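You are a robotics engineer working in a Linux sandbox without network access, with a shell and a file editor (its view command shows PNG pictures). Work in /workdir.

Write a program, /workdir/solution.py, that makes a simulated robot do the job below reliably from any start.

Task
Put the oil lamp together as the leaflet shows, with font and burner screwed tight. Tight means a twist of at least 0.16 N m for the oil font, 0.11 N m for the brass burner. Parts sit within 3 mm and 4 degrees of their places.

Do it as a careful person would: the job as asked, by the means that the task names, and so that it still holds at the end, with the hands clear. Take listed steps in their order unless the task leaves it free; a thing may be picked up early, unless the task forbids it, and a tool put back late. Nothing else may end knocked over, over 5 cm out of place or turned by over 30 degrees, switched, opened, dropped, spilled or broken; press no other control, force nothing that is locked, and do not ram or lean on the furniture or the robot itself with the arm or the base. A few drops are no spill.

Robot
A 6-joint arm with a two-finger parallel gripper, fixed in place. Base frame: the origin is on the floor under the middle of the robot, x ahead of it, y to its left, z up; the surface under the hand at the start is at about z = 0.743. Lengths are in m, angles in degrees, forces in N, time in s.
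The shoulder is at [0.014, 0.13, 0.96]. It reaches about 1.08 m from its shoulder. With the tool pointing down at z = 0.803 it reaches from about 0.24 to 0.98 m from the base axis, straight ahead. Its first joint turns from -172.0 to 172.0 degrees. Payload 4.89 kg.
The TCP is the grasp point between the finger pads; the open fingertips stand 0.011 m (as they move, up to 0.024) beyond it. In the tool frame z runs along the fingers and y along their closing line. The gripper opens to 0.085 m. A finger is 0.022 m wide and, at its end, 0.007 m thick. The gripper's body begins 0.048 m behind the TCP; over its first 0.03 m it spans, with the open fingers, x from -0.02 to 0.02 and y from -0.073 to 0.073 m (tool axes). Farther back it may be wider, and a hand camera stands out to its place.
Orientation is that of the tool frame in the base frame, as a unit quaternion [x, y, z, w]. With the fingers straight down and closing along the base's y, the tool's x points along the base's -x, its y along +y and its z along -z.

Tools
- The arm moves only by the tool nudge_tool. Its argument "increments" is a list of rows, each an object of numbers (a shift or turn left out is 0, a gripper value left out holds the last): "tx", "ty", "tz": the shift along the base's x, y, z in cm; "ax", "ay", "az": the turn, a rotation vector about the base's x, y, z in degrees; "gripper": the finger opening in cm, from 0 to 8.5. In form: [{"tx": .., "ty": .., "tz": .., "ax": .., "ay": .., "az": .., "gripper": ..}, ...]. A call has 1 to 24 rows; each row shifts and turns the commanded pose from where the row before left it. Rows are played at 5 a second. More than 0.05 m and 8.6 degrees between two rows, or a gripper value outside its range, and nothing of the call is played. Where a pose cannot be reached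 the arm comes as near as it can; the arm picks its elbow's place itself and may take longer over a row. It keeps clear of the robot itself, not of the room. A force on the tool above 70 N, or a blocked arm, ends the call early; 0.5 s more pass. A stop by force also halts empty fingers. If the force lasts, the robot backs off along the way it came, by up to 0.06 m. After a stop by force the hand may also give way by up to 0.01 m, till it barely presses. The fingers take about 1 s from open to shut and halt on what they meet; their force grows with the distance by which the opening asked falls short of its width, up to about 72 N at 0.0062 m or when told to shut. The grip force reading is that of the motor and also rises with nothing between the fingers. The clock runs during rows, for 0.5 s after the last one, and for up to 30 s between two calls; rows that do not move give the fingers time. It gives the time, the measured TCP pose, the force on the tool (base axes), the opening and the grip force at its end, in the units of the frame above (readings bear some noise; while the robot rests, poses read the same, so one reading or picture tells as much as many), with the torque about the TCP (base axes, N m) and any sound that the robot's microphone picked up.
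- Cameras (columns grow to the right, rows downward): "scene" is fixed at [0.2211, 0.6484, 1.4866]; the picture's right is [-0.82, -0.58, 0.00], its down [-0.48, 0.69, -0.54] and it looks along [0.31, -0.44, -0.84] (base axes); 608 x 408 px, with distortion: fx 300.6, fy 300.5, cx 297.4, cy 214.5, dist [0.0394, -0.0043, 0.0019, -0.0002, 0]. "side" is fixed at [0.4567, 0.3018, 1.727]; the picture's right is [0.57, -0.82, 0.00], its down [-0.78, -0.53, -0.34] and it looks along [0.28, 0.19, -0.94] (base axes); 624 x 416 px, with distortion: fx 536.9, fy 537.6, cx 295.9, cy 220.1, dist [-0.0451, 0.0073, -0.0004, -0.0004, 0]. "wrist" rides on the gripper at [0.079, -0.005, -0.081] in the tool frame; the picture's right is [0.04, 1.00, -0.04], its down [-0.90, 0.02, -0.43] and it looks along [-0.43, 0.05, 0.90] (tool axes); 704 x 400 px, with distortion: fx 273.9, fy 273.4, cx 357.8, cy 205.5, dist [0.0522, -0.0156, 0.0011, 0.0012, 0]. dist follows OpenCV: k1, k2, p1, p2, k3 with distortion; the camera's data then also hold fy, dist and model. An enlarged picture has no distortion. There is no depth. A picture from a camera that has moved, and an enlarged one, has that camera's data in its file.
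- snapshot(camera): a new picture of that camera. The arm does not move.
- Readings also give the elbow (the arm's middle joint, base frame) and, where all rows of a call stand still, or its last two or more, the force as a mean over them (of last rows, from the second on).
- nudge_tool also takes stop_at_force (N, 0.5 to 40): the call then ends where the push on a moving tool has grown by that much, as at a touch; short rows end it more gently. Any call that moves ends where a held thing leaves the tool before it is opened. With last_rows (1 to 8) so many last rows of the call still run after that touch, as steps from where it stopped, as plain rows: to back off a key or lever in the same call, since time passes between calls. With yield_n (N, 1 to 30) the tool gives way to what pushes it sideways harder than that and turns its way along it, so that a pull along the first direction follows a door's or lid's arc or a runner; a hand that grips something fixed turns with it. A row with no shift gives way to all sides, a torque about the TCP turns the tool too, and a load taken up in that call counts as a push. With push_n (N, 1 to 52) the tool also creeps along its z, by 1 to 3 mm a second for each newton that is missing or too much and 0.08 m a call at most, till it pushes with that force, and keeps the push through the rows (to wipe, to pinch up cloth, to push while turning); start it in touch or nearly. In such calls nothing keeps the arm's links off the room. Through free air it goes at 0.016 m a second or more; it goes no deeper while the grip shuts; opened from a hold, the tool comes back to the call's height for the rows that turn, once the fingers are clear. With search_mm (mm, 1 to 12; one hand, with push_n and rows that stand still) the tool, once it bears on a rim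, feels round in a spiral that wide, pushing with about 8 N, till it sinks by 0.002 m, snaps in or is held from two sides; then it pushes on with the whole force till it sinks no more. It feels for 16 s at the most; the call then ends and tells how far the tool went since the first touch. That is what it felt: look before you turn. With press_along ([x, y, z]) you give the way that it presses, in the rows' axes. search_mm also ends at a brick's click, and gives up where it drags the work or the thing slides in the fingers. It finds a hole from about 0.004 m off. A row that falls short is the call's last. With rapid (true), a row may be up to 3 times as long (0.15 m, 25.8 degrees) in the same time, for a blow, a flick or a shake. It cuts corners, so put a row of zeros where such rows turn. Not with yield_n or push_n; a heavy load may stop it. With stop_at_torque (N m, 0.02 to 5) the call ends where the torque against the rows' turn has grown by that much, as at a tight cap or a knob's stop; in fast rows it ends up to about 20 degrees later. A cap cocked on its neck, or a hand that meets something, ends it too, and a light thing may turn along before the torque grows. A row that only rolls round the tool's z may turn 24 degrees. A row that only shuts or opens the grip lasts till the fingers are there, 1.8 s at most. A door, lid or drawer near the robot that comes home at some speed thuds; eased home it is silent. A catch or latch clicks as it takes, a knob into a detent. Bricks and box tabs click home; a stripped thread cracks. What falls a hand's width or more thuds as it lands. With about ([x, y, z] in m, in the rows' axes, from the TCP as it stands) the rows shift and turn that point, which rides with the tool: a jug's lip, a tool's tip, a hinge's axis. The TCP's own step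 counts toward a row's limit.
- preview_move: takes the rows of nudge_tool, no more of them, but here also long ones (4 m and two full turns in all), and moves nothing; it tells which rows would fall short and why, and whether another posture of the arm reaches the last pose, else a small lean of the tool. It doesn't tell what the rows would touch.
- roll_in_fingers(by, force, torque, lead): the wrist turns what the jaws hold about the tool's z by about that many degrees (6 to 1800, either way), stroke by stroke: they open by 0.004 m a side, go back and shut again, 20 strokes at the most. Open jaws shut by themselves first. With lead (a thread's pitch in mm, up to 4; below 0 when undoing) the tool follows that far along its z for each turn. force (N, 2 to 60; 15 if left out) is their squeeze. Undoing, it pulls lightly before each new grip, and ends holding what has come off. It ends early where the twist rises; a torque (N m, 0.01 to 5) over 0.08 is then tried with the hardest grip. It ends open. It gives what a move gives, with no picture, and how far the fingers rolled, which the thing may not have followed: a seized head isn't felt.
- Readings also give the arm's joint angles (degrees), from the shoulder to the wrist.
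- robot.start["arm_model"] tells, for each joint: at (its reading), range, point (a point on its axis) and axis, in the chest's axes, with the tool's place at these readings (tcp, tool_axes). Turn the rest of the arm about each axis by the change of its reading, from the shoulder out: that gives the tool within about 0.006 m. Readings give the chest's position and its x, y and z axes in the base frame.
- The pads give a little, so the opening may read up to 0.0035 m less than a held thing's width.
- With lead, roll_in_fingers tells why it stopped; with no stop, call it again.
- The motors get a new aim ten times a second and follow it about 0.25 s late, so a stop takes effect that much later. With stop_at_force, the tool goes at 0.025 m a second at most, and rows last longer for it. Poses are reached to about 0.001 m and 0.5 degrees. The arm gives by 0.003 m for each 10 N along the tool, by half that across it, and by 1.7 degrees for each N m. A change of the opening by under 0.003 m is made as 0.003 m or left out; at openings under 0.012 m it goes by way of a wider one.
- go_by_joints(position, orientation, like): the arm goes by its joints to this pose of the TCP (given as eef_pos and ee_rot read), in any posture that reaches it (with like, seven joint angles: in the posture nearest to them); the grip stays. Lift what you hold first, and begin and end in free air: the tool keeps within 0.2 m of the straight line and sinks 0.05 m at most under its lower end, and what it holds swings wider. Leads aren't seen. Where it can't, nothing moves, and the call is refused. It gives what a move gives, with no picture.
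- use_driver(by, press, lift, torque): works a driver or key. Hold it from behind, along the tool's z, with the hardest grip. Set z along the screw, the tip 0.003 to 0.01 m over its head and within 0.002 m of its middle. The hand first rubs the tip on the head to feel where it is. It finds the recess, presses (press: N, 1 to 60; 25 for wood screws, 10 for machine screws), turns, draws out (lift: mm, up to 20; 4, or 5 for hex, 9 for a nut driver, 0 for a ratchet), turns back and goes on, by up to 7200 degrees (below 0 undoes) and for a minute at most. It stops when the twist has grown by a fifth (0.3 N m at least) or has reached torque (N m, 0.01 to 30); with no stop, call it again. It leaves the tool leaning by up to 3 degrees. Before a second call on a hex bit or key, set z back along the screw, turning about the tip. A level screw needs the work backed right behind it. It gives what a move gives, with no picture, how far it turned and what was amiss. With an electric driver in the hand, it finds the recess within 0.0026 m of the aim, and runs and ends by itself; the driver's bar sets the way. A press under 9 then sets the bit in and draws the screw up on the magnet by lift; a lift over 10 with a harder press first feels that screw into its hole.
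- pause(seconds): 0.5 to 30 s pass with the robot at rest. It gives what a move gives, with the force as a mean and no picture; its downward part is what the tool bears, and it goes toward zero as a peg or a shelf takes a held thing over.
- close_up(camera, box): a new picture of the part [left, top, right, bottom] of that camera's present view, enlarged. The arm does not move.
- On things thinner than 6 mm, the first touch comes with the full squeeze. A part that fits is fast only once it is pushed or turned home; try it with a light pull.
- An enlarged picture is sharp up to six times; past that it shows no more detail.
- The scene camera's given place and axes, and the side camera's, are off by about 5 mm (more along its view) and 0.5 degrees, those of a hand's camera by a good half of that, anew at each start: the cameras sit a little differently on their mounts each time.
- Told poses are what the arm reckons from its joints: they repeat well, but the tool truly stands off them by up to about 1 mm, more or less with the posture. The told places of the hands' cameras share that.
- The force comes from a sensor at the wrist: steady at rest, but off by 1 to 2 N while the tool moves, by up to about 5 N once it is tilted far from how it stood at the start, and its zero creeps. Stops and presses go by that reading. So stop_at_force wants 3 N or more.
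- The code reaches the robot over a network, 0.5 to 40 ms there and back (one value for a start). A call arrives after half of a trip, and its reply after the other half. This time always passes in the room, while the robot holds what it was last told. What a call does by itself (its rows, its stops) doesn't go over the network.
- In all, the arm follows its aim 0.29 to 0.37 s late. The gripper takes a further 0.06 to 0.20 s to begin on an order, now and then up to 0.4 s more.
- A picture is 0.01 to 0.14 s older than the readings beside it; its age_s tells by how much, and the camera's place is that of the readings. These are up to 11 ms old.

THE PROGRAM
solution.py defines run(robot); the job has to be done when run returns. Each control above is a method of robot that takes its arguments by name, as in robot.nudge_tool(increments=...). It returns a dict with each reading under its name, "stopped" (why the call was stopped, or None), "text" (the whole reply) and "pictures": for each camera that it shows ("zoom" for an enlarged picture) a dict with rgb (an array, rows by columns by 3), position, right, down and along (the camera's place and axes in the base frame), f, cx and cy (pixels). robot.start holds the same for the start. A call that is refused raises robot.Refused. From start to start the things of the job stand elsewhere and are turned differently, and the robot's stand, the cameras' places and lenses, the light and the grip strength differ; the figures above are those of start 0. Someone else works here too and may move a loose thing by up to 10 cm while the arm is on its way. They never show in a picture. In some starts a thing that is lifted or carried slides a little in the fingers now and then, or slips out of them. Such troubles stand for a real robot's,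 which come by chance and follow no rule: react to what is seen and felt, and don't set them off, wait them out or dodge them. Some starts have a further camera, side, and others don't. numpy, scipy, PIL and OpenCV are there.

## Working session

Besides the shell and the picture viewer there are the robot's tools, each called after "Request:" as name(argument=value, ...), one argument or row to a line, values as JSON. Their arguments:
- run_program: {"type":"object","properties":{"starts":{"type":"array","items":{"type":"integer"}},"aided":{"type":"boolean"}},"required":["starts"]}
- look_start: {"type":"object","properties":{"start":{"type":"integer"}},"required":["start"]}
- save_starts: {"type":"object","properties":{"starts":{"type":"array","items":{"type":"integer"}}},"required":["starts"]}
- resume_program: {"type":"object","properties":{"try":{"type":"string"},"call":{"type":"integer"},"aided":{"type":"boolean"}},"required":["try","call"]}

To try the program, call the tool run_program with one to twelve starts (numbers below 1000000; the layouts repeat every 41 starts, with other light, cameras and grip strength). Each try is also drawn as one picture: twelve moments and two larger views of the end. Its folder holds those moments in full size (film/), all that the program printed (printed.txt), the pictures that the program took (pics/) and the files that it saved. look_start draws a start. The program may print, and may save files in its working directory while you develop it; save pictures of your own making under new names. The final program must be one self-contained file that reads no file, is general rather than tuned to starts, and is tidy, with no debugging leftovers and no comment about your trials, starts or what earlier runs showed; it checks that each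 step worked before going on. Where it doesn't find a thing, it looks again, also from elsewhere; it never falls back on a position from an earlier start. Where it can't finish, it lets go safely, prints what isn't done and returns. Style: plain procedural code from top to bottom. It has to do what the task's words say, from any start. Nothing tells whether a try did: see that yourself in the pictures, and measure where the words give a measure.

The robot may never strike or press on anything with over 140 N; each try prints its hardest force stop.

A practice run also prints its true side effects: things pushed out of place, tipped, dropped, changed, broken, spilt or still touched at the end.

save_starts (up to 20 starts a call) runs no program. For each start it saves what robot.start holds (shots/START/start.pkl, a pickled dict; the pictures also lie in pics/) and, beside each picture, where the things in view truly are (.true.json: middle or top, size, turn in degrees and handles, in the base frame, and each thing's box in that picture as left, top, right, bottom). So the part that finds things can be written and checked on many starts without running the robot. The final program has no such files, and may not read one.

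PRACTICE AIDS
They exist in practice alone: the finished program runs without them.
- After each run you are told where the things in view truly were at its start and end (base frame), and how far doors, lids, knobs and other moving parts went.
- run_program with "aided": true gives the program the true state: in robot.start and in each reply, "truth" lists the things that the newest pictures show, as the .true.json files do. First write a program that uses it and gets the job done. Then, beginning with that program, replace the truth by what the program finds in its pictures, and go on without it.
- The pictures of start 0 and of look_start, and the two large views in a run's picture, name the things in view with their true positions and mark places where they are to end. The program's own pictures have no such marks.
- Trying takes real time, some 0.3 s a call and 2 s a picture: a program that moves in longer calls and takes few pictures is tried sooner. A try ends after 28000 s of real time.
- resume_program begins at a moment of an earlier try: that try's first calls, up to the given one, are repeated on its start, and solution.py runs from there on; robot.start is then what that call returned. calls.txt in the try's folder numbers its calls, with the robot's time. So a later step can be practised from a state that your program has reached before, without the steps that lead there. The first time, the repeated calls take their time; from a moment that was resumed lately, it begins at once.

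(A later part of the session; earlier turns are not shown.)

```bash
cd /workdir && cat src/d_cam.py src/e_fit.py src/f_find.py
```

```text
# ---------------------------------------------------------------- pictures

def camera_pose(picture):
    return frame(picture["position"], picture["along"], picture["right"])


def make_view(picture, on_hand=True):
    """A picture without distortion, with what is needed to project into it."""
    rgb = np.ascontiguousarray(picture["rgb"], np.uint8)
    lens = np.array([[picture["f"], 0, picture["cx"]], [0, picture.get("fy", picture["f"]), picture["cy"]], [0, 0, 1]])
    free = np.full(rgb.shape[:2], 255, np.uint8)
    if "dist" in picture:
        rgb, free = (cv2.undistort(image, lens, np.array(picture["dist"], float)) for image in (rgb, free))
    free = cv2.erode(free, np.ones((7, 7)), borderValue=0)
    view = {"rgb": rgb, "lens": lens, "told": camera_pose(picture), "on_hand": on_hand, "tool": state["tool"]}
    if on_hand:
        margin = int(lens[0, 0] * (0.02 if state["calibrated"] else 0.08))
        for block in hand_blocks(state["width"])[:9]:
            hull = cv2.convexHull(project(view, apply(state["tool"], block.reshape(8, 3))).astype(np.int32))
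            cv2.fillConvexPoly(free, hull, 0)
            cv2.polylines(free, [hull], True, 0, margin)
    view["free"] = free == 255
    return view


def camera_of(view):
    return view["told"] @ motion(*state["mount_error"].reshape(2, 3)) if view["on_hand"] else view["told"]


def project(view, points):
    camera = camera_of(view)
    local = (points - camera[:3, 3]) @ camera[:3, :3]
    return local[..., :2] / np.maximum(local[..., 2:], 0.01) * view["lens"].diagonal()[:2] + view["lens"][:2, 2]


def pixel_size(view, point):
    camera = camera_of(view)
    return (point - camera[:3, 3]) @ camera[:3, 2] / view["lens"][0, 0]


def in_sight(view, pixels):
    rows, columns = view["free"].shape
    return view["free"][np.clip(pixels[..., 1], 0, rows - 1).astype(int), np.clip(pixels[..., 0], 0, columns - 1).astype(int)]


def sample(image, pixels):
    return cv2.remap(image, pixels.astype(np.float32), None, cv2.INTER_LINEAR, borderMode=cv2.BORDER_REPLICATE)


def snapshot(camera="wrist"):
    return make_view(state["robot"].snapshot(camera=camera)["pictures"][camera], camera == "wrist")


def close_up(points, margin):
    """An enlarged wrist picture that holds these points, with a margin round them."""
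    lens = state["lens"]
    local = apply(inverse(state["tool"] @ state["mount"] @ motion(*state["mount_error"].reshape(2, 3))), points)
    depth = np.maximum(local[:, 2:], 0.03)
    pixels = local[:, :2] / depth * lens["f"] + [lens["cx"], lens["cy"]]
    size = np.array(lens["rgb"].shape[1::-1])
    pad = margin * lens["f"] / depth.mean()
    low = np.clip(pixels.min(0) - pad, 0, size - 40)
    high = np.clip(pixels.max(0) + pad, low + 40, size)
    reply = state["robot"].close_up(camera="wrist", box=[int(v) for v in (*low, *high)])
    return make_view(reply["pictures"]["zoom"])


def viewpoint(point, distance, azimuth, elevation, spin=0):
    """The tool pose from which the wrist camera sees the point in this direction, clear of the fingers."""
    sight = heading(azimuth) * np.cos(np.radians(elevation)) - UP * np.sin(np.radians(elevation))
    camera = frame(point - sight * distance, sight, heading(azimuth + 90))
    return camera @ motion(turn=(0, 0, spin)) @ motion(turn=(-9, 0, 0)) @ inverse(state["mount"])


# ---------------------------------------------------------------- laying outlines over edges

def tones(view):
    """The picture as lightness and two weighted colour differences, whatever its exposure."""
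    if "tones" not in view:
        rgb = view["rgb"].astype(np.float32)
        level = np.log(rgb + 0.35 * rgb.mean())
        view["tones"] = level @ np.array([[0.3, 1.2, 0.5], [0.5, -1.2, 0.5], [0.2, 0, -1.0]], np.float32)
    return view["tones"]


def seen_outline(name, pose, view, spacing, others=()):
    """Outline points that neither the hand nor other parts hide, with their pixels and normals in the view.

    The glass chimney hides nothing, and its faint edges are lost in front of the burner."""
    eye = camera_of(view)[:3, 3]
    points, tangents = outline(name, pose, eye, spacing)
    world = from_part(pose, points)
    pixels = project(view, world)
    normals = unit(project(view, from_part(pose, points + tangents * 0.1)) - pixels)[:, ::-1] * [1, -1]
    seen = in_sight(view, pixels)
    for other, place in others:
        if other != "chimney":
            seen &= ~hidden_by(other, to_part(place, world), to_part(place, eye))
        if (name, other) == ("chimney", "burner"):
            seen &= np.linalg.norm(np.cross(unit(world - eye), on_axis(place, 49) - eye), axis=1) > 0.033 * state["scale"]
    return points[seen], pixels[seen], normals[seen]


def nearest_edges(view, pixels, normals, reach):
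    """For each pixel, the offset along its normal to the likeliest edge within reach, and that edge's weight."""
    blur = max(1, int(reach / 5))
    if ("blurred", blur) not in view:
        view["blurred", blur] = cv2.GaussianBlur(tones(view), (0, 0), 0.8 * blur)
    offsets = np.arange(-int(reach / blur * 2) - 2, int(reach / blur * 2) + 3) * blur / 2
    line = pixels[:, None] + normals[:, None] * offsets[:, None]
    tangents = normals[:, None, ::-1] * [1, -1] * blur
    profiles = np.array([sample(view["blurred", blur], line + tangents * k) for k in (-2, -1, 0, 1, 2)])
    across = np.linalg.norm(np.gradient(profiles.mean(0), axis=1), axis=-1) * 2
    lengthwise = np.linalg.norm(profiles[3] - profiles[1], axis=-1) / 2
    strength = np.maximum(across - 1.5 * lengthwise, 0)[:, 1:-1]
    before, here, after = across[:, :-2], across[:, 1:-1], across[:, 2:]
    weight = strength ** 2 / (strength ** 2 + 0.012 ** 2) * (here >= before) * (here > after)
    best = np.arange(len(pixels)), (weight * strength ** 0.3 * np.exp(-(offsets[1:-1] / reach) ** 2 * 1.5)).argmax(1)
    peak = (before - after)[best] / (2 * (before - 2 * here + after)[best] - 1e-9)
    return offsets[1:-1][best[1]] + np.clip(peak, -0.5, 0.5) * blur / 2, weight[best]


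def fit(name, pose, views, reaches, others=(), calibrate=False, stiffness=0.01):
    """Move the part till its outline lies on edges, searching each of the reaches (mm) in turn.

    With calibrate, the size of the parts and the error of the camera's mount are found as well.
    Gives the pose and the share of the outline that found an edge."""
    centre = motion(UP * extent(name)[0] * MM)
    steps = np.array([MM, MM, MM, 1, 1] + ([0.01, MM, MM, MM, 0.1, 0.1, 0.1] if calibrate else []))
    prior = np.array([stiffness] * 5 + [0.1] * 7)[:len(steps)]
    scale, mount_error, change = state["scale"], state["mount_error"], np.zeros(len(steps))

    def changed(by):
        by = by * steps
        if calibrate:
            state["scale"], state["mount_error"] = scale + by[5], mount_error + by[6:]
        return pose @ centre @ motion(by[:3], (*by[3:5], 0)) @ inverse(centre)

    share = 0.0
    for reach in reaches:
        found, now = [], changed(change)
        for view in views:
            size = pixel_size(view, middle(name, now)) / MM
            points, pixels, normals = seen_outline(name, now, view, 1.5 if size < 0.6 else 3.0, others)
            if len(points) > 8 and size > 0:
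                offsets, weights = nearest_edges(view, pixels, normals, max(reach / size, 1.5))
                found.append((view, points, pixels + normals * offsets[:, None], normals * size, weights,
                              np.full(len(points), max(reach / 3, 0.6 * size))))
        if not found:
            return now, 0.0

        def misses(by):
            at = changed(by)
            return np.concatenate([np.sum((project(v, from_part(at, p)) - edge) * n, 1) for v, p, edge, n, _, _ in found])

        weights, tolerance = (np.concatenate([entry[k] for entry in found]) for k in (4, 5))
        miss = misses(change)
        slope = np.column_stack([(misses(change + step) - miss) / 0.01 for step in np.eye(len(steps)) * 0.01])
        step = np.zeros(len(steps))
        for _ in range(4):
            trust = weights / (1 + ((miss + slope @ step) / tolerance) ** 2)
            step = -np.linalg.solve(slope.T * trust @ slope + np.diag(prior), slope.T * trust @ miss + prior * change)
        change = change + step
        share = np.mean(weights * np.exp(-((miss + slope @ step) / tolerance / 1.5) ** 2))
    return changed(change), share


def best_fit(name, guess, views, stiffness=0.01):
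    """The fit close to the guess, unless fits from shifted, leaning or sunken starts lead to a clearly better one."""
    def fit_from(pose, reaches):
        return fit(name, pose, views, reaches, other_things(name), stiffness=stiffness)

    def fits_round(pose, shift, lean, reaches):
        centre = motion(UP * extent(name)[0] * MM)
        changes = [motion(way * shift) for way in np.vstack([np.zeros(3), np.eye(3), -np.eye(3)])]
        changes += [motion(turn=heading(azimuth) * lean) for azimuth in range(0, 360, 90)]
        return [fit_from(pose @ centre @ change @ inverse(centre), reaches) for change in changes]

    fits = fits_round(guess, 0.003, 3, FINE_REACHES[3:]) + fits_round(guess, 0.008, 18, FINE_REACHES)
    fits += [fit_from(shifted(guess, -UP * drop), FINE_REACHES[3:]) for drop in np.arange(0.005, 0.018, 0.002)]
    for shift, lean in (0.005, 4), (0.0025, 2):
        fits += fits_round(max(fits, key=lambda entry: entry[1])[0], shift, lean, FINE_REACHES[3:])
    best = max(fits, key=lambda entry: entry[1])
    return best if best[1] > fits[0][1] + 0.03 else fits[0]


# ---------------------------------------------------------------- finding things

def plane_grid(origin, forward, sideways, step):
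    """Points of a level plane, in rows along the x axis of origin and columns along its y axis."""
    x, y = np.meshgrid(np.arange(*forward, step), np.arange(*sideways, step), indexing="ij")
    return apply(origin, np.stack([x, y, 0 * x], -1))


def plane_colours(views, grid):
    """Log colours of the grid's points in each view, masked where the view does not show them."""
    layers = []
    for view in views:
        pixels = project(view, grid)
        layers.append(np.ma.array(np.log(sample(view["rgb"], pixels) + 10.0),
                                  mask=np.repeat(~in_sight(view, pixels)[..., None], 3, -1)))
    return np.ma.stack(layers)


def felt_patch(view):
    """The green patch most like the board: how far its size is off, and its frame with x away from the robot."""
    grid = plane_grid(motion(UP * (TOLD_TABLE_HEIGHT + BOARD_THICKNESS)), (-0.6, 1.3), (-1.3, 1.3), 0.005)
    red, green, blue = plane_colours([view], grid)[0].filled(0).transpose(2, 0, 1)
    greenness = np.minimum(green - red, 2 * green - red - blue - 0.05) * (green > blue - 0.08)
    best = np.inf, None
    for least in 0.02, 0.05, 0.1, 0.16, 0.23:
        felt = cv2.morphologyEx(cv2.medianBlur(np.uint8(greenness > least), 3), cv2.MORPH_OPEN, np.ones((3, 3)))
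        _, labels, stats, _ = cv2.connectedComponentsWithStats(cv2.morphologyEx(felt, cv2.MORPH_CLOSE, np.ones((5, 5))))
        for label in np.flatnonzero(stats[1:, 4] > 200) + 1:
            centre, size, turn = cv2.minAreaRect(np.float32(grid[labels == label][:, :2]))
            cover = stats[label, 4] * 0.005 ** 2 / np.prod(size)
            misfit = abs(np.sort(size)[::-1] / FELT_SIZE - 0.97).max() + max(0, 0.6 - cover)
            forward = heading(turn + 90 * (size[0] > size[1]))
            if misfit < best[0] and np.hypot(*centre) < 1.05:
                best = misfit, frame([*centre, grid[0, 0, 2]], UP, forward * np.sign(forward[:2] @ centre))
    return best


def measure_board(views, scales):
    """The board's height, at which the views agree best, then its frame and scale from the rim of its felt."""
    def agreement(rise):
        grid = plane_grid(shifted(state["board"], UP * rise), (-0.15, 0.15), (-0.27, 0.27), 0.002)
        red = plane_colours(views, grid)[..., 0]
        detail = np.array([layer - cv2.GaussianBlur(layer, (0, 0), 3) for layer in red.data]).clip(0, 0.3) * ~red.mask
        return np.sum(detail.sum(0) ** 2 - (detail ** 2).sum(0))

    board = shifted(state["board"], UP * max(np.arange(-0.03, 0.03, 0.001), key=agreement))
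    fits = []
    for turn in np.arange(-8, 8.1, 0.5):
        turned = board @ motion(turn=(0, 0, turn))
        colours = np.ma.median(plane_colours(views, plane_grid(turned, (-0.2, 0.2), (-0.32, 0.32), 0.002)), 0).filled(0)
        wood = cv2.GaussianBlur(1.3 * colours[..., 0] - colours[..., 1], (0, 0), 1)
        across = np.gradient(wood, axis=0)[:, 50:270].clip(-0.08, 0.08).mean(1)
        along = np.gradient(wood, axis=1)[45:155].clip(-0.08, 0.08).mean(0)
        for scale in scales:
            length, depth = np.rint(FELT_SIZE * scale / 0.002).astype(int)
            rows, columns = across[depth:] - across[:-depth], along[length:] - along[:-length]
            centre = (rows.argmax() + depth / 2) * 0.002 - 0.2, (columns.argmax() + length / 2) * 0.002 - 0.32, 0
            fits.append((rows.max() + columns.max(), turned @ motion(centre), scale))
    _, state["board"], state["scale"] = max(fits, key=lambda entry: entry[0])


def blue_mask(view):
    """Where the picture shows something blue, which no part of the lamp is."""
    red, green, blue = np.log(cv2.blur(view["rgb"], (5, 5)) + 10.0).transpose(2, 0, 1)
    mask = cv2.erode(((blue > red + 0.35) & (blue > green)).astype(np.uint8), np.ones((5, 5)))
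    return cv2.dilate(mask, np.ones((21, 21))) > 0


def brass_map(view):
    """How yellow and how glittering the picture is at each pixel, from 0 to 1."""
    _, green, blue = np.log(cv2.blur(view["rgb"], (3, 3)) + 10.0).transpose(2, 0, 1)
    light = tones(view)[..., 0]
    glitter = cv2.blur(abs(light - cv2.medianBlur(light, 5)), (7, 7))
    return np.interp(green - blue, (0.15, 0.4), (0, 1)) * np.interp(glitter, (0.012, 0.032), (0, 1))


def find_leaflet(views):
    """The frame at the middle of the leaflet's front edge, and half its width."""
    def warmth(grid):
        colours = np.ma.median(plane_colours(views, grid), 0)
        return colours[..., 0] - colours[..., 2]

    table = shifted(state["board"], -UP * BOARD_THICKNESS)
    wood = np.ma.median(warmth(plane_grid(table, (-0.3, -0.16), (-0.2, 0.2), 0.004)))
    edges = [(0.8, *state["leaflet"])]
    for turn in range(-24, 25):
        origin = table @ motion(turn=(0, 0, turn))
        grid = plane_grid(origin, (0.1, 0.38), (-0.7, 0.7), 0.004)
        behind = warmth(grid).filled(wood)
        paper = np.float32((behind > -0.3) & (behind < 0.55 * wood))
        step = cv2.blur(paper[3:] + paper[2:-1] - paper[1:-2] - paper[:-3], (int(LEAFLET_WIDTH / 0.004), 1))
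        edges.append((step.max(), frame(grid[1:].reshape(-1, 3)[step.argmax()], UP, origin[:3, 0]), LEAFLET_WIDTH / 2))
    return max(edges, key=lambda edge: edge[0])[1:]


def on_leaflet(points, margin):
    edge, half_width = state["leaflet"]
    behind, sideways, _ = apply(inverse(edge), points).T
    return (behind > -margin) & (abs(sideways) < half_width + margin)


def edge_maps(view):
    """How plainly an edge of each of eight directions lies near each pixel."""
    if "edges" not in view:
        image = cv2.GaussianBlur(tones(view), (0, 0), 0.8)
        down, right = np.gradient(image, axis=(0, 1))
        slopes = np.array([np.linalg.norm(right * np.cos(a) + down * np.sin(a), axis=-1)
                           for a in np.arange(8) * np.pi / 8], np.float32)
        strength = np.maximum(slopes - 1.7 * np.roll(slopes, 4, 0), 0)
        maps = np.array([cv2.GaussianBlur(cv2.dilate(layer / (layer + 0.03), np.ones((2, 2))), (0, 0), 0.8) for layer in strength])
        view["edges"] = maps - maps.mean(0)
    return view["edges"]


def resting_pose(name, place, lean, azimuth):
    """The part leaning by so many degrees, with its middle over the place and its lowest point level with it."""
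    radius, height = np.array(SECTIONS[name]).T
    sine, cosine = np.sin(np.radians(lean)), np.cos(np.radians(lean))
    axis = heading(azimuth) * sine + UP * cosine
    rise = -np.min((height - extent(name)[0]) * cosine - radius * sine)
    return frame(place + (UP * rise - axis * extent(name)[0]) * MM * state["scale"], axis)


def resting_turns(name):
    step = 10 if name == "chimney" else 20
    return [(lean, azimuth) for lean in RESTING_TILTS[name] for azimuth in range(0, 360, step if lean % 180 else 360)]


def match(name, pose, shifts, views, maps):
    """How well the part's outline meets edges in the views, for each shift of the pose."""
    total, count = np.zeros(len(shifts)), np.zeros(len(shifts))
    centre = middle(name, pose)
    for view, (edges, free) in zip(views, maps):
        moves = project(view, centre + shifts)
        if in_sight(view, moves).any():
            _, pixels, normals = seen_outline(name, pose, dict(view, free=np.full((1, 1), True)), 5.0)
            direction = np.rint(np.arctan2(normals[:, 1], normals[:, 0]) / np.pi * 8).astype(int) % 8
            at = np.rint(pixels + (moves - project(view, centre))[:, None]).astype(int)
            index = at[..., 1].clip(0, free.shape[0] - 1) * free.shape[1] + at[..., 0].clip(0, free.shape[1] - 1)
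            total += edges.take(index + direction * free.size).mean(1)
            count += free.take(index).mean(1)
    return total / (count + 0.7)


def other_things(name):
    return [(other, pose) for other, pose in state["things"].items() if other != name]


def lies_low(name, pose):
    """Whether the part's lowest point is about at the height of the table or of the board."""
    return -BOARD_THICKNESS - 0.006 < part_points(name, pose)[:, 2].min() - state["board"][2, 3] < 0.006


def search_maps(name, view):
    """The signs of a part in a picture, and the pixels that neither known things nor the board's rim explain."""
    corners = [[1, 1, 0], [1, -1, 0], [-1, -1, 0], [-1, 1, 0]] * np.append(FELT_SIZE[::-1] / 2 + BOARD_RIM, 0) * state["scale"]
    taken = cv2.polylines(np.uint8(~view["free"]), [np.int32(project(view, apply(state["board"], corners)))], True, 1, 7)
    for other, pose in other_things(name):
        if other not in ("chimney", "post"):
            cv2.fillConvexPoly(taken, cv2.convexHull(np.int32(project(view, part_points(other, pose)))), 1)
    free = cv2.dilate(taken, np.ones((3, 3))) == 0
    signs = edge_maps(view) + np.float32(0.25 * brass_map(view) if name == "burner" else 0)
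    return signs * (free & ~blue_mask(view)), free


def search(name, views):
    """Yields likely poses of a loose part anywhere round the board, trying the likeliest places first."""
    maps = [search_maps(name, view) for view in views]
    shifts = plane_grid(frame((0, 0, 0), UP, state["board"][:3, 0]), (-0.03, 0.031), (-0.03, 0.031), 0.003).reshape(-1, 3)
    tiles = plane_grid(shifted(state["board"], -UP * 0.002), (-0.42, 0.31), (-0.42, 0.43), 0.06).reshape(-1, 3)
    tiles = tiles[~on_leaflet(tiles, -0.02)]
    tiles[off_board(tiles) > 0.02, 2] -= 0.006

    def best_in(tile, turn):
        pose = resting_pose(name, tile, *turn)
        scores = match(name, pose, shifts, views, maps) * ~on_leaflet(tile + shifts, 0.015)
        return scores.max(), shifted(pose, shifts[scores.argmax()])

    def variety(tile):
        levels = []
        for view, (signs, free) in zip(views, maps):
            column, line = project(view, tile + UP * 0.02 + shifts * 1.6).astype(int).clip(0, np.array(free.shape)[::-1] - 1).T
            if free[line, column].mean() > 0.3:
                levels.append(np.sort(np.maximum(signs[:, line, column] - 0.15, 0).mean(1))[2])
        return np.median(levels) if levels else 0

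    promise = np.array([(best_in(tile, (0, 0))[0], variety(tile)) for tile in tiles])
    tiles = tiles[list(dict.fromkeys(np.argsort(-promise, axis=0).ravel()))]
    found, tried = [], []
    for batch, least, quota in (tiles[:6], 0.37, 2), (tiles[6:30], 0.33, 3), (tiles[30:], 0.2, 6):
        kept = []
        for _, pose in sorted((best_in(tile, turn) for tile in batch for turn in resting_turns(name)), key=lambda hit: -hit[0]):
            if len(kept) < 10 and sum(apart(name, pose, other) < 0.03 for other in kept) < (7 if name == "burner" else 4):
                kept.append(pose)
        for pose, share in (fit(name, pose, views, (6, 5, 4, 3, 2, 2), other_things(name), stiffness=0.05) for pose in kept):
            if lies_low(name, pose):
                found.append((match(name, pose, np.zeros((1, 3)), views, maps)[0] + 0.3 * min(share, 0.4), pose))
        for score, pose in sorted(found, key=lambda hit: -hit[0]):
            plain = score > least * (0.7 if name == "chimney" else 1)
            if plain and len(tried) < quota and all(moved(name, pose, other) > 0.008 for other in tried):
                log("  candidate", name, round(score, 2), middle(name, pose), round(tilt(pose)), least)
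                tried.append(pose)
                yield pose


def find_rests(views):
    """The wooden rests that belong to the board, with the board whichever way round shows them best."""
    maps = [(edge_maps(view), view["free"]) for view in views]
    ways = [{name: frame(from_part(state["board"], sign * np.array(place))) for name, place in RESTS.items()} for sign in (1, -1)]
    return max(ways, key=lambda way: sum(match(*rest, np.zeros((1, 3)), views, maps)[0] for rest in way.items()))
```

```bash
cd /workdir && cat src/g_move.py src/h_look.py; cat dev/common.py dev/tl.py dev/ed.py dev/mc.py dev/sum.py; cat /tmp/b.py
```

```text
# ---------------------------------------------------------------- moving

def off_board(points):
    local = abs(apply(inverse(state["board"]), points)[..., 1::-1])
    return np.max(local - (FELT_SIZE / 2 + BOARD_RIM) * state["scale"], -1)


def part_distance(name, pose, points):
    local = to_part(pose, points)
    return np.min([section_distance(shape, local) for shape in [name] + ["knob"] * (name == "burner")], 0) * MM * state["scale"]


def free_space(points, skip=None):
    """How far each point is from the table, the board, the leaflet and all things but the one to skip."""
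    edge, half_width = state["leaflet"]
    behind, sideways, height = apply(inverse(edge), points).T
    leaflet = np.max([height * 0.5 - behind * 0.87, abs(sideways) - half_width, height - LEAFLET_HEIGHT], 0)
    return np.min([height, np.maximum(height - BOARD_THICKNESS, off_board(points)), leaflet - 0.01]
                  + [part_distance(*thing, points) for thing in other_things(skip)], 0)


def clearance(tool, width, skip=None, spare=0.008):
    """How far hand and arm stay from everything at this pose; below zero also where it is out of reach."""
    arm = arm_points(tool, spare)
    if arm is None or abs(roll_of(tool)) > ROLL_LIMIT:
        return -1.0
    room = free_space(np.vstack([arm, apply(tool, hand_points(round(width / MM)))]), skip)
    return min(room[:len(arm)].min() - ARM_RADIUS, room[len(arm):].min())


def within_reach(tool):
    """The nearest pose, toward the robot or away from it, that the arm reaches with ease."""
    out = heading(bearing(tool[:3, 3] - state["shoulder"]))
    nearby = (shifted(tool, out * step) for step in sorted(np.arange(-40, 40) * 0.01, key=abs))
    return next((pose for pose in nearby if arm_points(pose, 0.012) is not None), tool)


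def nudge(rows, **options):
    """Play rows. Any stop but a touch that was being felt for is a mishap."""
    reply = note(state["robot"].nudge_tool(increments=rows, **options))
    log("   ", len(rows), options, brief(reply))
    if reply["stopped"] and "asked" not in reply["stopped"] and "search_mm" not in options:
        raise Mishap(f"the move was {reply['stopped'].split(';')[0]}")
    return reply


def play(poses, rest=0, **options):
    """Go through the tool poses, then stand still for so many rows. Tells whether a touch stopped it."""
    chain = [state["tool"], *poses] + poses[-1:] * rest
    rows = [row(a, b) for a, b in zip(chain, chain[1:])]
    return any(nudge(rows[first:first + 24], **options)["stopped"] for first in range(0, len(rows), 24))


def slide(target, step=0.015, rest=2, **options):
    return play(between(state["tool"], target, step, 5.0), rest, **options)


def settle(target):
    """Go to a near pose as exactly as the arm can."""
    for _ in range(3):
        if np.linalg.norm(state["tool"][:3, 3] - target[:3, 3]) > 0.0006 or angle(state["tool"][:3, 2], target[:3, 2]) > 0.3:
            slide(target)


def grip(width):
    return nudge([{"gripper": float(np.clip(width * 100, 0, 8.5))}, {}])


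def route(target):
    """Tool poses to the target over the lowest clear arch, if need be with the hand upright on the way; or None."""
    def room(tool):
        held = [free_space(part_points(name, tool @ pose)).min() for name, pose in state["held"].items()]
        return min([clearance(tool, state["width"], spare=0), *held])

    start, routes = state["tool"], []
    wanted = max(0.002, min(0.03, 0.8 * room(start), 0.8 * room(target)))
    for upright, height in itertools.product((False, True), max(start[2, 3], target[2, 3]) + np.arange(0, 0.3, 0.03)):
        tops = [within_reach(shifted(end, UP * (height - end[2, 3]))) if end[2, 3] < height else end for end in (start, target)]
        if upright:
            tops[1:1] = [within_reach(tool_pose(top[:3, 3], -UP, roll_of(top))) for top in tops]
        legs = [(a, b) for a, b in zip([start, *tops], [*tops, target]) if a is not b]
        routes.append((min(room(tool) for leg in legs for tool in between(*leg, 0.02, 10.0)), legs))
        if routes[-1][0] >= wanted:
            break
    least, legs = max(routes, key=lambda entry: entry[0])
    if least < wanted:
        log("  TIGHT ROUTE", least, wanted)
    if least < min(0, room(start)) - 0.002:
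        return None
    return [tool for leg in legs for tool in between(*leg, 0.025 if state["held"] else 0.04)]


def travel(target):
    poses = route(target)
    if poses is None:
        raise Mishap("there is no clear way for the arm")
    play(poses, 2)


# ---------------------------------------------------------------- looking

def find_board(pictures):
    """Look from high up toward where the start pictures show green felt, then to both sides, till the whole board shows."""
    hints = sorted((felt_patch(make_view(picture, camera == "wrist")) for camera, picture in pictures.items()),
                   key=lambda patch: patch[0])
    places = [board[:3, 3] for misfit, board in hints if misfit < 0.4]
    ahead = bearing(pictures["wrist"]["position"])
    places += [heading(ahead + turn) * 0.8 + UP * TOLD_TABLE_HEIGHT for turn in (0, 35, -35)]
    slide(within_reach(shifted(state["tool"], UP * (TOLD_TABLE_HEIGHT + 0.34 - state["tool"][2, 3]))), 0.04)
    for place in places:
        for _ in range(2):
            play(between(state["tool"], within_reach(viewpoint(place, 0.56, bearing(place), 62))), 2)
            misfit, board = felt_patch(snapshot())
            log("board", misfit, place, None if board is None else board[:3, 3])
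            if misfit > 0.3:
                break
            if misfit < 0.2 and np.linalg.norm(board[:3, 3] - place) < 0.1:
                return board
            place = board[:3, 3]
    raise Mishap("the parts board is nowhere to be seen")


def survey():
    """Pictures of the board and the table round it from six places, which are other ones each time."""
    centre, views = state["board"][:3, 3], []
    ahead = bearing(centre) + (0, 8, -8, 20, -20)[state["surveys"] % 5]
    state["surveys"] += 1
    for *place, azimuth, elevation in [(-0.36, 0.05, 0.5, 0, 65), (-0.17, 0.2, 0.4, -20, 64), (-0.04, 0.1, 0.38, 0, 61),
                                       (-0.04, -0.12, 0.38, 0, 61), (-0.17, -0.22, 0.4, 20, 64), (-0.3, -0.12, 0.44, 0, 69)]:
        tool = within_reach(viewpoint(apply(frame(centre, UP, heading(ahead)), place), 0, ahead + azimuth, elevation))
        travel(tool if clearance(tool, 0.085) > 0.02 else within_reach(shifted(tool, UP * 0.07)))
        if state["width"] < 0.08:
            grip(0.085)
        views.append(snapshot())
    return views


def close_ups(name, directions, nearest=0.21):
    """Close-ups of a thing from about these azimuths and elevations, with the hand over all loose parts."""
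    point, views = middle(name, state["things"][name]), []
    options = sorted(itertools.product(np.arange(nearest, 0.52, 0.03), (0, -8, 8, -16, -24), (0, -70, 70, -140, 140)),
                     key=lambda option: option[0] / 0.05 + abs(option[1]) / 8 + abs(option[2]) / 50)
    for azimuth, elevation in directions:
        for distance, steeper, spin in options:
            tool = viewpoint(point, distance, bearing(point - state["shoulder"]) + azimuth, elevation + steeper, spin)
            lowest = apply(tool, hand_points(round(state["width"] / MM)))[:, 2].min()
            if lowest > state["board"][2, 3] + OVER_LOOSE_PARTS and clearance(tool, state["width"]) > 0.04 and route(tool):
                travel(tool)
                views.append(close_up(point[None], extent(name)[1] * MM + 0.01))
                break
    return views


def calibrate():
    """Find the parts' size and the error of the wrist camera's mount from near and far close-ups all round the foot."""
    views = close_ups("foot", [(-100, 64), (0, 64), (100, 64)]) + close_ups("foot", [(70, 65), (0, 45), (-50, 60)], 0.42)
    before = state["scale"], state["mount_error"]
    foot, share = fit("foot", state["things"]["foot"], views, (8, 6, *FINE_REACHES), calibrate=True)
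    log("calibrate", round(share, 2), state["scale"], state["mount_error"], foot[:3, 3], len(views))
    if share < LEAST_SHARE["foot"]:
        state["scale"], state["mount_error"] = before
        return False
    state["calibrated"] = True
    grip(0.05)
    for roll in 120, 0, -120:
        tool = tool_pose(on_axis(foot, 115), -UP, roll)
        if clearance(tool, state["width"]) > 0.02:
            travel(tool)
            views.append(close_up(part_points("foot", foot), 0.008))
    state["things"]["foot"] = fit("foot", foot, views, FINE_REACHES[2:], calibrate=True)[0]
    log("calibrate", state["scale"], state["mount_error"], state["things"]["foot"][:3, 3], len(views), keep("foot", views))
    return True


def locate(name):
    """Measure a part's pose from three close-ups. Tells whether it is about where it was thought to be."""
    views = close_ups(name, [(-45, 60), (0, 78), (45, 48)])
    pose, share = best_fit(name, state["things"][name], views)
    log("locate", name, round(share, 2), middle(name, pose), "tilt %.1f" % tilt(pose), "moved %.4f" % moved(name, pose, state["things"][name]), len(views), keep(name, views))
    if share > LEAST_SHARE[name]:
        state["things"][name] = pose
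    return share > LEAST_SHARE[name]


def find(name, views):
    """Search the pictures for a part, and check the likely places from close by."""
    for pose in search(name, views):
        state["things"][name] = pose
        if locate(name) if state["calibrated"] else calibrate():
            return
        del state["things"][name]


def measure_room(views, scales):
    measure_board(views, scales)
    state["leaflet"] = find_leaflet(views)
    state["things"].update(find_rests(views))
    log("room", state["board"][:3, 3], bearing(state["board"][:3, 0]), state["leaflet"][0][:3, 3], state["leaflet"][1])


def find_missing():
    """Look over the table for all parts whose place is not known. The foot comes first, as the gauge for the camera."""
    views = survey()
    log("survey", keep("survey", views))
    if not state["calibrated"]:
        measure_room(views, np.arange(0.88, 1.08, 0.004))
        find("foot", views)
        if "foot" not in state["things"]:
            raise Mishap("the foot is nowhere to be seen")
    measure_room(views, [state["scale"]])
    for name in RESTING_TILTS:
        if name not in state["things"]:
            find(name, views)


def glance(name, guess):
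    """A part's pose from one close-up where the hand is, or None if it is not near the guess."""
    view = close_up(part_points(name, guess), 0.01)
    pose, share = best_fit(name, guess, [view], 0.3)
    log("glance", name, round(share, 2), "moved %.4f" % moved(name, pose, guess), (inverse(state["tool"]) @ pose)[:3, 2:].T.ravel(), keep(name, [view]))
    return pose if share > 0.75 * LEAST_SHARE[name] else None


import pickle,os,time
np.set_printoptions(precision=4,suppress=True,linewidth=200)
_n=[0]
def log(*a):
    with open('log.txt','a') as f: print(*a,file=f)
def brief(r):
    extra=[l for l in r['text'].split('\n') if l.split(':')[0] not in ('time_s','eef_pos','ee_rot','ft_force','wrist_torque','width','finger_force','joint angles','elbow','chest position','chest axes','mean force',"joints allow a turn about the tool's z of")]
    return f"t{r['time_s']:.0f} c{time.process_time():.0f} p{np.array(r['eef_pos'])} F{np.round(r['ft_force'],1)} T{np.round(r['wrist_torque'],3)} w{r['width']:.4f} g{r['finger_force']} j6 {r['joint angles'][-1]} {' '.join(extra)[:150]}"
def slim(v): return {k:v[k] for k in ('lens','told','on_hand','tool')}|{'rgb':cv2.imencode('.png',v['rgb'])[1],'free':np.packbits(v['free'],-1)}
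def keep(name,views):
    _n[0]+=1; tag=f'k{_n[0]:03d}'
    pickle.dump(dict(state={k:v for k,v in state.items() if k not in('robot','lens')},name=name,views=[slim(v) for v in views]),open(tag+'.pkl','wb')); return tag
import glob,pickle,sys,time,os
sys.path.insert(0,'/workdir/dev')
exec(''.join(open(f).read() for f in sorted(glob.glob('/workdir/src/[a-z]_*.py'))))
from tile import tile
np.set_printoptions(precision=4,suppress=True,linewidth=200)
def draw(view,items,spacing=1.5):
    im=view['rgb'][:,:,::-1].copy(); im[~view['free']]=im[~view['free']]//2+np.array([60,0,0],'u1')
    for n,p in items:
        for u in seen_outline(n,p,view,spacing,[o for o in items if o[0]!=n])[1]: cv2.circle(im,(int(u[0]*16),int(u[1]*16)),14,(255,0,255),-1,cv2.LINE_AA,4)
    return im
def load(d):
    D=pickle.load(open(d+'/data.pkl','rb')); state.update(D['state']); return D
def log(*a): print(*a)
def keep(*a): return ''
def kload(run,tag):
    D=pickle.load(open(glob.glob(f'/workdir/runs/{run}')[0]+f'/k{int(tag):03d}.pkl','rb')); state.update(D['state'])
    for v in D['views']:
        v['rgb']=cv2.imdecode(v['rgb'],1); v['free']=np.unpackbits(v['free'],-1)[:,:v['rgb'].shape[1]]>0
    return D['name'],D['views']
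def surveys(pat='01[56]_start*'):
    """(run, views, state after the search) for each survey"""
    for d in sorted(glob.glob('/workdir/runs/'+pat)):
        L=open(d+'/log.txt').read().split('\n'); r=os.path.basename(d); n=0
        for i,l in enumerate(L):
            if l.startswith('survey') and n<3:
                n+=1
                nxt=[m for m in L[i:] if m.startswith(('plan','MISHAP'))]
                if not nxt: continue
                views=kload(r,l.split()[-1][1:])[1]; kload(r,nxt[0].split()[-1][1:])
                yield r+':'+l.split()[-1],views
import re,glob
def setf(name,new):
    for f in sorted(glob.glob('/workdir/src/*.py')):
        s=open(f).read(); m=re.search(r'^def '+name+r'\(.*?(?=^\n\n(?:def |@|# --)|\Z)',s,re.S|re.M)
        if m:
            if new.strip(): s=s[:m.start()]+new.strip('\n')+'\n'+s[m.end():]
            else: s=s[:m.start()].rstrip('\n')+'\n'+s[m.end():]
            open(f,'w').write(s); return
    raise SystemExit('no def '+name)
def rep(a,b):
    hits=[f for f in sorted(glob.glob('/workdir/src/*.py')) if a in open(f).read()]
    if len(hits)!=1 or open(hits[0]).read().count(a)!=1: raise SystemExit(f'{len(hits)} files/multiple for: '+a[:70])
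    s=open(hits[0]).read(); open(hits[0],'w').write(s.replace(a,b))
exec(open('/workdir/dev/tl.py').read())
log=lambda *a:None
rng=np.random.default_rng(int(sys.argv[3]))
def build(upto):
    T=state['things']
    for n in ORDER[1:ORDER.index(upto)]:
        b,seat=SEATS[n][:2]; T[n]=frame(T[b][:3,3]+UP*seat*MM*state['scale'])
def sim(name,pose,pick,target,rise):
    tool,width,opening=pick; state['held']={}; state['width']=opening; state['things'][name]=pose
    state['tool']=within_reach(tool_pose(state['things']['foot'][:3,3]+UP*.3,-UP,0))
    a=route(tool@motion((0,0,-STAND_OFF)))
    state['held']={name:inverse(tool)@state['things'].pop(name)}; state['tool']=shifted(tool,UP*LIFT); state['width']=width
    t2=best_tool(name,target,state['held'][name],width,width+RELEASE,rise)[1]
    b=t2 is not None and route(shifted(t2,UP*rise))
    state['held']={}; state['things'][name]=pose
    return 'p%.0f w%.0f l%.0f>%s%s%s'%(angle(tool[:3,2],-pose[:3,2]),width*1e3,angle(tool[:3,2],-UP),'%.0f'%angle(t2[:3,2],-UP) if t2 is not None else 'NOTOOL','' if a else ' NOROUTE1','' if b else ' NOROUTE2')
for r,views in surveys(sys.argv[1]):
    if not r.endswith('k001'): continue
    if len(state['leaflet'])==3: state['leaflet']=None,None; state['leaflet']=find_leaflet(views); state['things'].update(find_rests(views))
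    if not good_lamp_site(state['things']['foot']): continue
    T0=dict(state['things'])
    for spec in sys.argv[2].split(','):
        name,lean=spec.split(':'); lean=int(lean)
        if name not in T0: continue
        state['things']=dict(T0)
        if 'burner' not in T0: state['things']['burner']=frame((9,9,9))
        build(name)
        for _ in range(200):
            p=middle(name,T0[name])+heading(rng.uniform(0,360))*rng.uniform(.03,.1); p[2]=state['board'][2,3]
            if off_board(p)>0: p[2]-=.008
            pose=resting_pose(name,p,lean,rng.uniform(0,360))
            if free_space(part_points(name,shifted(pose,UP*.001)),name).min()>0: break
        state['things'][name]=pose
        base, seat, release, entry = SEATS[name]; size=MM*state['scale']
        target=frame(state['things'][base][:3, 3] + UP * release * size); rise=(entry - release) * size + 0.014
        t=time.time(); choices=picks(name,pose); pick=best_pick(name,choices,target,rise)
        o=''
        if pick: o='direct '+sim(name,pose,pick,target,rise)
        else:
            for st in stopovers(name):
                pick=best_pick(name,choices,st,LIFT)
                p2=pick and best_pick(name,picks(name,st),target,rise)
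                if p2: o='stage %.0f '%tilt(st)+sim(name,pose,pick,st,LIFT)+' ; '+sim(name,st,p2,target,rise); break
            else: o='FAIL'
        near=min((part_distance(*th,part_points(name,pose)).min(),th[0]) for th in other_things(name))
        print(r[4:-5],spec,'r%.2f az%.0f'%(np.linalg.norm((p-state['shoulder'])[:2]),(bearing(pose[:3,2])-bearing(p))%360),'%.3f %s'%near,len(choices),o,'%.0fs'%(time.time()-t),flush=True)
import sys,glob,re
for d in sorted(glob.glob(f'/workdir/runs/{sys.argv[1]}_start*'),key=lambda d:int(d.split('start')[1])):
    L=open(d+'/log.txt').read().split('\n'); sh={}; gl={}; o=[]
    for l in L:
        w=l.split()
        if l.startswith('locate'): sh.setdefault(w[1],[]).append(float(w[2]))
        if l.startswith('glance'): gl.setdefault(w[1],[]).append((float(w[2]),float(w[4])))
        if l.startswith('down'): o.append(f"{w[1][:2]}{float(w[3])*1e3:.1f}")
        if l.startswith('stage'): o.append('STAGE')
        if l.startswith('MISHAP'): o.append('M!')
        if 'TIGHT' in l: o.append('TR%.0f/%.0f'%(float(w[2])*1e3,float(w[3])*1e3))
        if 'reach' in l: o.append('REACH')
        if re.search('thud|crack|click|sound|heard',l): o.append('SOUND')
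    print(d.split('start')[1],' '.join(o),'| loc',*[f"{min(v)*100:.0f}" for n,v in sh.items()],'| gl',*[f"{min(a for a,b in v)*100:.0f}/{max(b for a,b in v)*1e3:.1f}" for n,v in gl.items()])
exec(open('/workdir/dev/tl.py').read())
for r,k,name in ('017_start28',21,'dome'),('017_start28',29,'dome'),('017_start20',25,'chimney'):
    kload(r,k); pose=state['things'][name]; p=middle(name,pose)
    print(r,p,tilt(pose),'az',bearing(pose[:3,2])-bearing(p-state['shoulder']),np.linalg.norm((p-state['shoulder'])[:2]),to_part(state['board'],p))
    print(' holds',sorted({(round(w*1e3),round(angle(h[:3,2],-UP)),round(apply(inverse(h),[0,0,fingertip(w)-HALF_PAD])[2]*1e3)) for c,h,w,o in holds(name)}))
    ch=picks(name,pose)
    print(' picks',[(round(w*1e3),round(np.degrees(np.arctan2(h[0,2],-h[2,2]))),round(angle(t[:3,2],-UP)),round(roll_of(t))) for c,t,(h,w,o) in ch if o-w>.01])
    base, seat, release, entry = SEATS[name]; size=MM*state['scale']
    target=frame(state['things'][base][:3, 3] + UP * release * size); rise=(entry - release) * size + 0.014
    print(' places',[(round(w*1e3),round(np.degrees(np.arctan2(h[0,2],-h[2,2])))) for c,h,w,o in holds(name) if o-w>.01 and best_tool(name,target,h,w,w+RELEASE,rise)[1] is not None])
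    print([to_part(state['board'],s)[:2].round() for s in board_spots(name)[:40:8]],len(board_spots(name)))
```

```bash
cd /workdir && ls runs | tail -30; ls runs/017_start20 | head -20; timeout 500 python3 /tmp/b.py
```

```text
015_start21
015_start26
015_start3
015_start4
015_start5
015_start9
016_start11
016_start13
016_start20
016_start26
016_start28
016_start3
016_start37
016_start4
016_start5
016_start6
016_start7
016_start8
017_start10
017_start11
017_start12
017_start14
017_start15
017_start16
017_start17
017_start18
017_start19
017_start20
017_start28
017_start37
calls.txt
film
film.png
k001.pkl
k002.pkl
k003.pkl
k004.pkl
k005.pkl
k006.pkl
k007.pkl
k008.pkl
k009.pkl
k010.pkl
k011.pkl
k012.pkl
k013.pkl
k014.pkl
k015.pkl
k016.pkl
k017.pkl
017_start28 [0.9163 0.4239 0.7562] 17.868905218985336 az 9.492156901463186 0.9552112075506588 [ 145.2339 -137.7591    8.4515]
 holds [(32, 0, 4), (32, 0, 13), (32, 0, 17), (32, 10, 2), (32, 10, 15), (32, 10, 19), (32, 20, 0), (32, 20, 17), (32, 30, -1), (32, 30, 17), (32, 40, -1), (32, 40, 18), (32, 50, -1), (32, 50, 18), (32, 60, -1), (32, 60, 17), (32, 70, 0), (32, 70, 17), (32, 80, 2), (32, 80, 15), (32, 90, 4), (32, 90, 13), (32, 100, 2), (32, 100, 15), (32, 110, 0), (32, 110, 17), (32, 120, -1), (32, 120, 17), (32, 130, -1), (32, 130, 18), (32, 140, -1), (32, 140, 18), (32, 150, -1), (32, 150, 17), (32, 160, 0), (32, 160, 17), (32, 170, 2), (32, 170, 15), (32, 180, 4), (32, 180, 13)]
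 picks [(32, -30, 12, -22), (32, -40, 22, -21), (32, -50, 32, -21), (32, 30, 12, 158), (32, 40, 22, 159), (32, 50, 32, 159), (32, -60, 42, -19), (32, 60, 42, 161), (32, 70, 52, 164)]
 places [(32, -10), (32, 0), (32, 10)]
[array([-103.,  103.]), array([-93., 228.]), array([-93., 103.]), array([-52., 228.]), array([-41., 228.])] 593
017_start28 [0.9493 0.405  0.7519] 179.43337346149207 az -11.415704019638028 0.9769107850015976 [ 159.0182 -173.7402    5.033 ]
 holds [(32, 0, 4), (32, 0, 13), (32, 0, 17), (32, 10, 2), (32, 10, 15), (32, 10, 19), (32, 20, 0), (32, 20, 17), (32, 30, -1), (32, 30, 17), (32, 40, -1), (32, 40, 18), (32, 50, -1), (32, 50, 18), (32, 60, -1), (32, 60, 17), (32, 70, 0), (32, 70, 17), (32, 80, 2), (32, 80, 15), (32, 90, 4), (32, 90, 13), (32, 100, 2), (32, 100, 15), (32, 110, 0), (32, 110, 17), (32, 120, -1), (32, 120, 17), (32, 130, -1), (32, 130, 18), (32, 140, -1), (32, 140, 18), (32, 150, -1), (32, 150, 17), (32, 160, 0), (32, 160, 17), (32, 170, 2), (32, 170, 15), (32, 180, 4), (32, 180, 13)]
 picks [(32, 140, 41, -8), (32, 150, 31, 1), (32, 160, 21, 1), (32, -150, 30, 129), (32, -140, 40, 118), (32, -160, 20, 140)]
 places [(32, -10), (32, 0), (32, 10)]
[array([-103.,  103.]), array([-93., 228.]), array([-93., 103.]), array([-52., 228.]), array([-21.,  93.])] 593
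017_start20 [0.9341 0.5442 0.7673] 95.40256149533526 az 1.255993537827468 1.0296324486669433 [ 266.262  -136.5915   15.7419]
 holds [(35, 0, 104), (35, 10, 106), (35, 20, 107), (35, 30, 108), (35, 40, 109), (35, 50, 109), (35, 60, 108), (35, 70, 107), (35, 80, 106), (35, 90, 104), (35, 100, 106), (35, 110, 107), (35, 120, 108), (35, 130, 109), (42, 50, 0), (42, 60, 0), (42, 70, 1), (42, 80, 3), (42, 90, 5), (42, 100, 3), (42, 110, 1), (42, 120, 0), (42, 130, 0), (42, 140, 0), (42, 150, 0), (42, 160, 1), (42, 170, 3), (42, 180, 5), (50, 40, 42), (50, 50, 42), (50, 60, 41), (50, 70, 40), (50, 80, 39), (50, 90, 37), (50, 100, 39), (50, 110, 40), (50, 120, 41), (50, 130, 42), (50, 140, 42), (50, 150, 41), (50, 160, 40), (50, 170, 39), (50, 180, 37)]
 picks [(50, -120, 25, -9), (50, -130, 35, -9), (42, -110, 15, -10), (42, -120, 25, -10), (50, 130, 36, 166), (42, -130, 35, -9), (50, -140, 45, -8), (50, 140, 46, 165), (42, 120, 27, 168), (42, 130, 36, 166), (42, 140, 46, 165), (42, 150, 55, 165)]
 places [(35, -100), (35, -90), (35, -80), (35, -70), (35, -60), (35, -50), (35, -40), (35, -30), (35, -20), (35, -10), (35, 0), (35, 10), (35, 20), (35, 30), (35, 40), (35, 50), (35, 60), (35, 70), (50, -90), (50, -80), (50, -70), (50, -60), (50, -50), (50, -40), (50, 40), (50, 50), (50, 60), (50, 70), (50, 80)]
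[] 0
```

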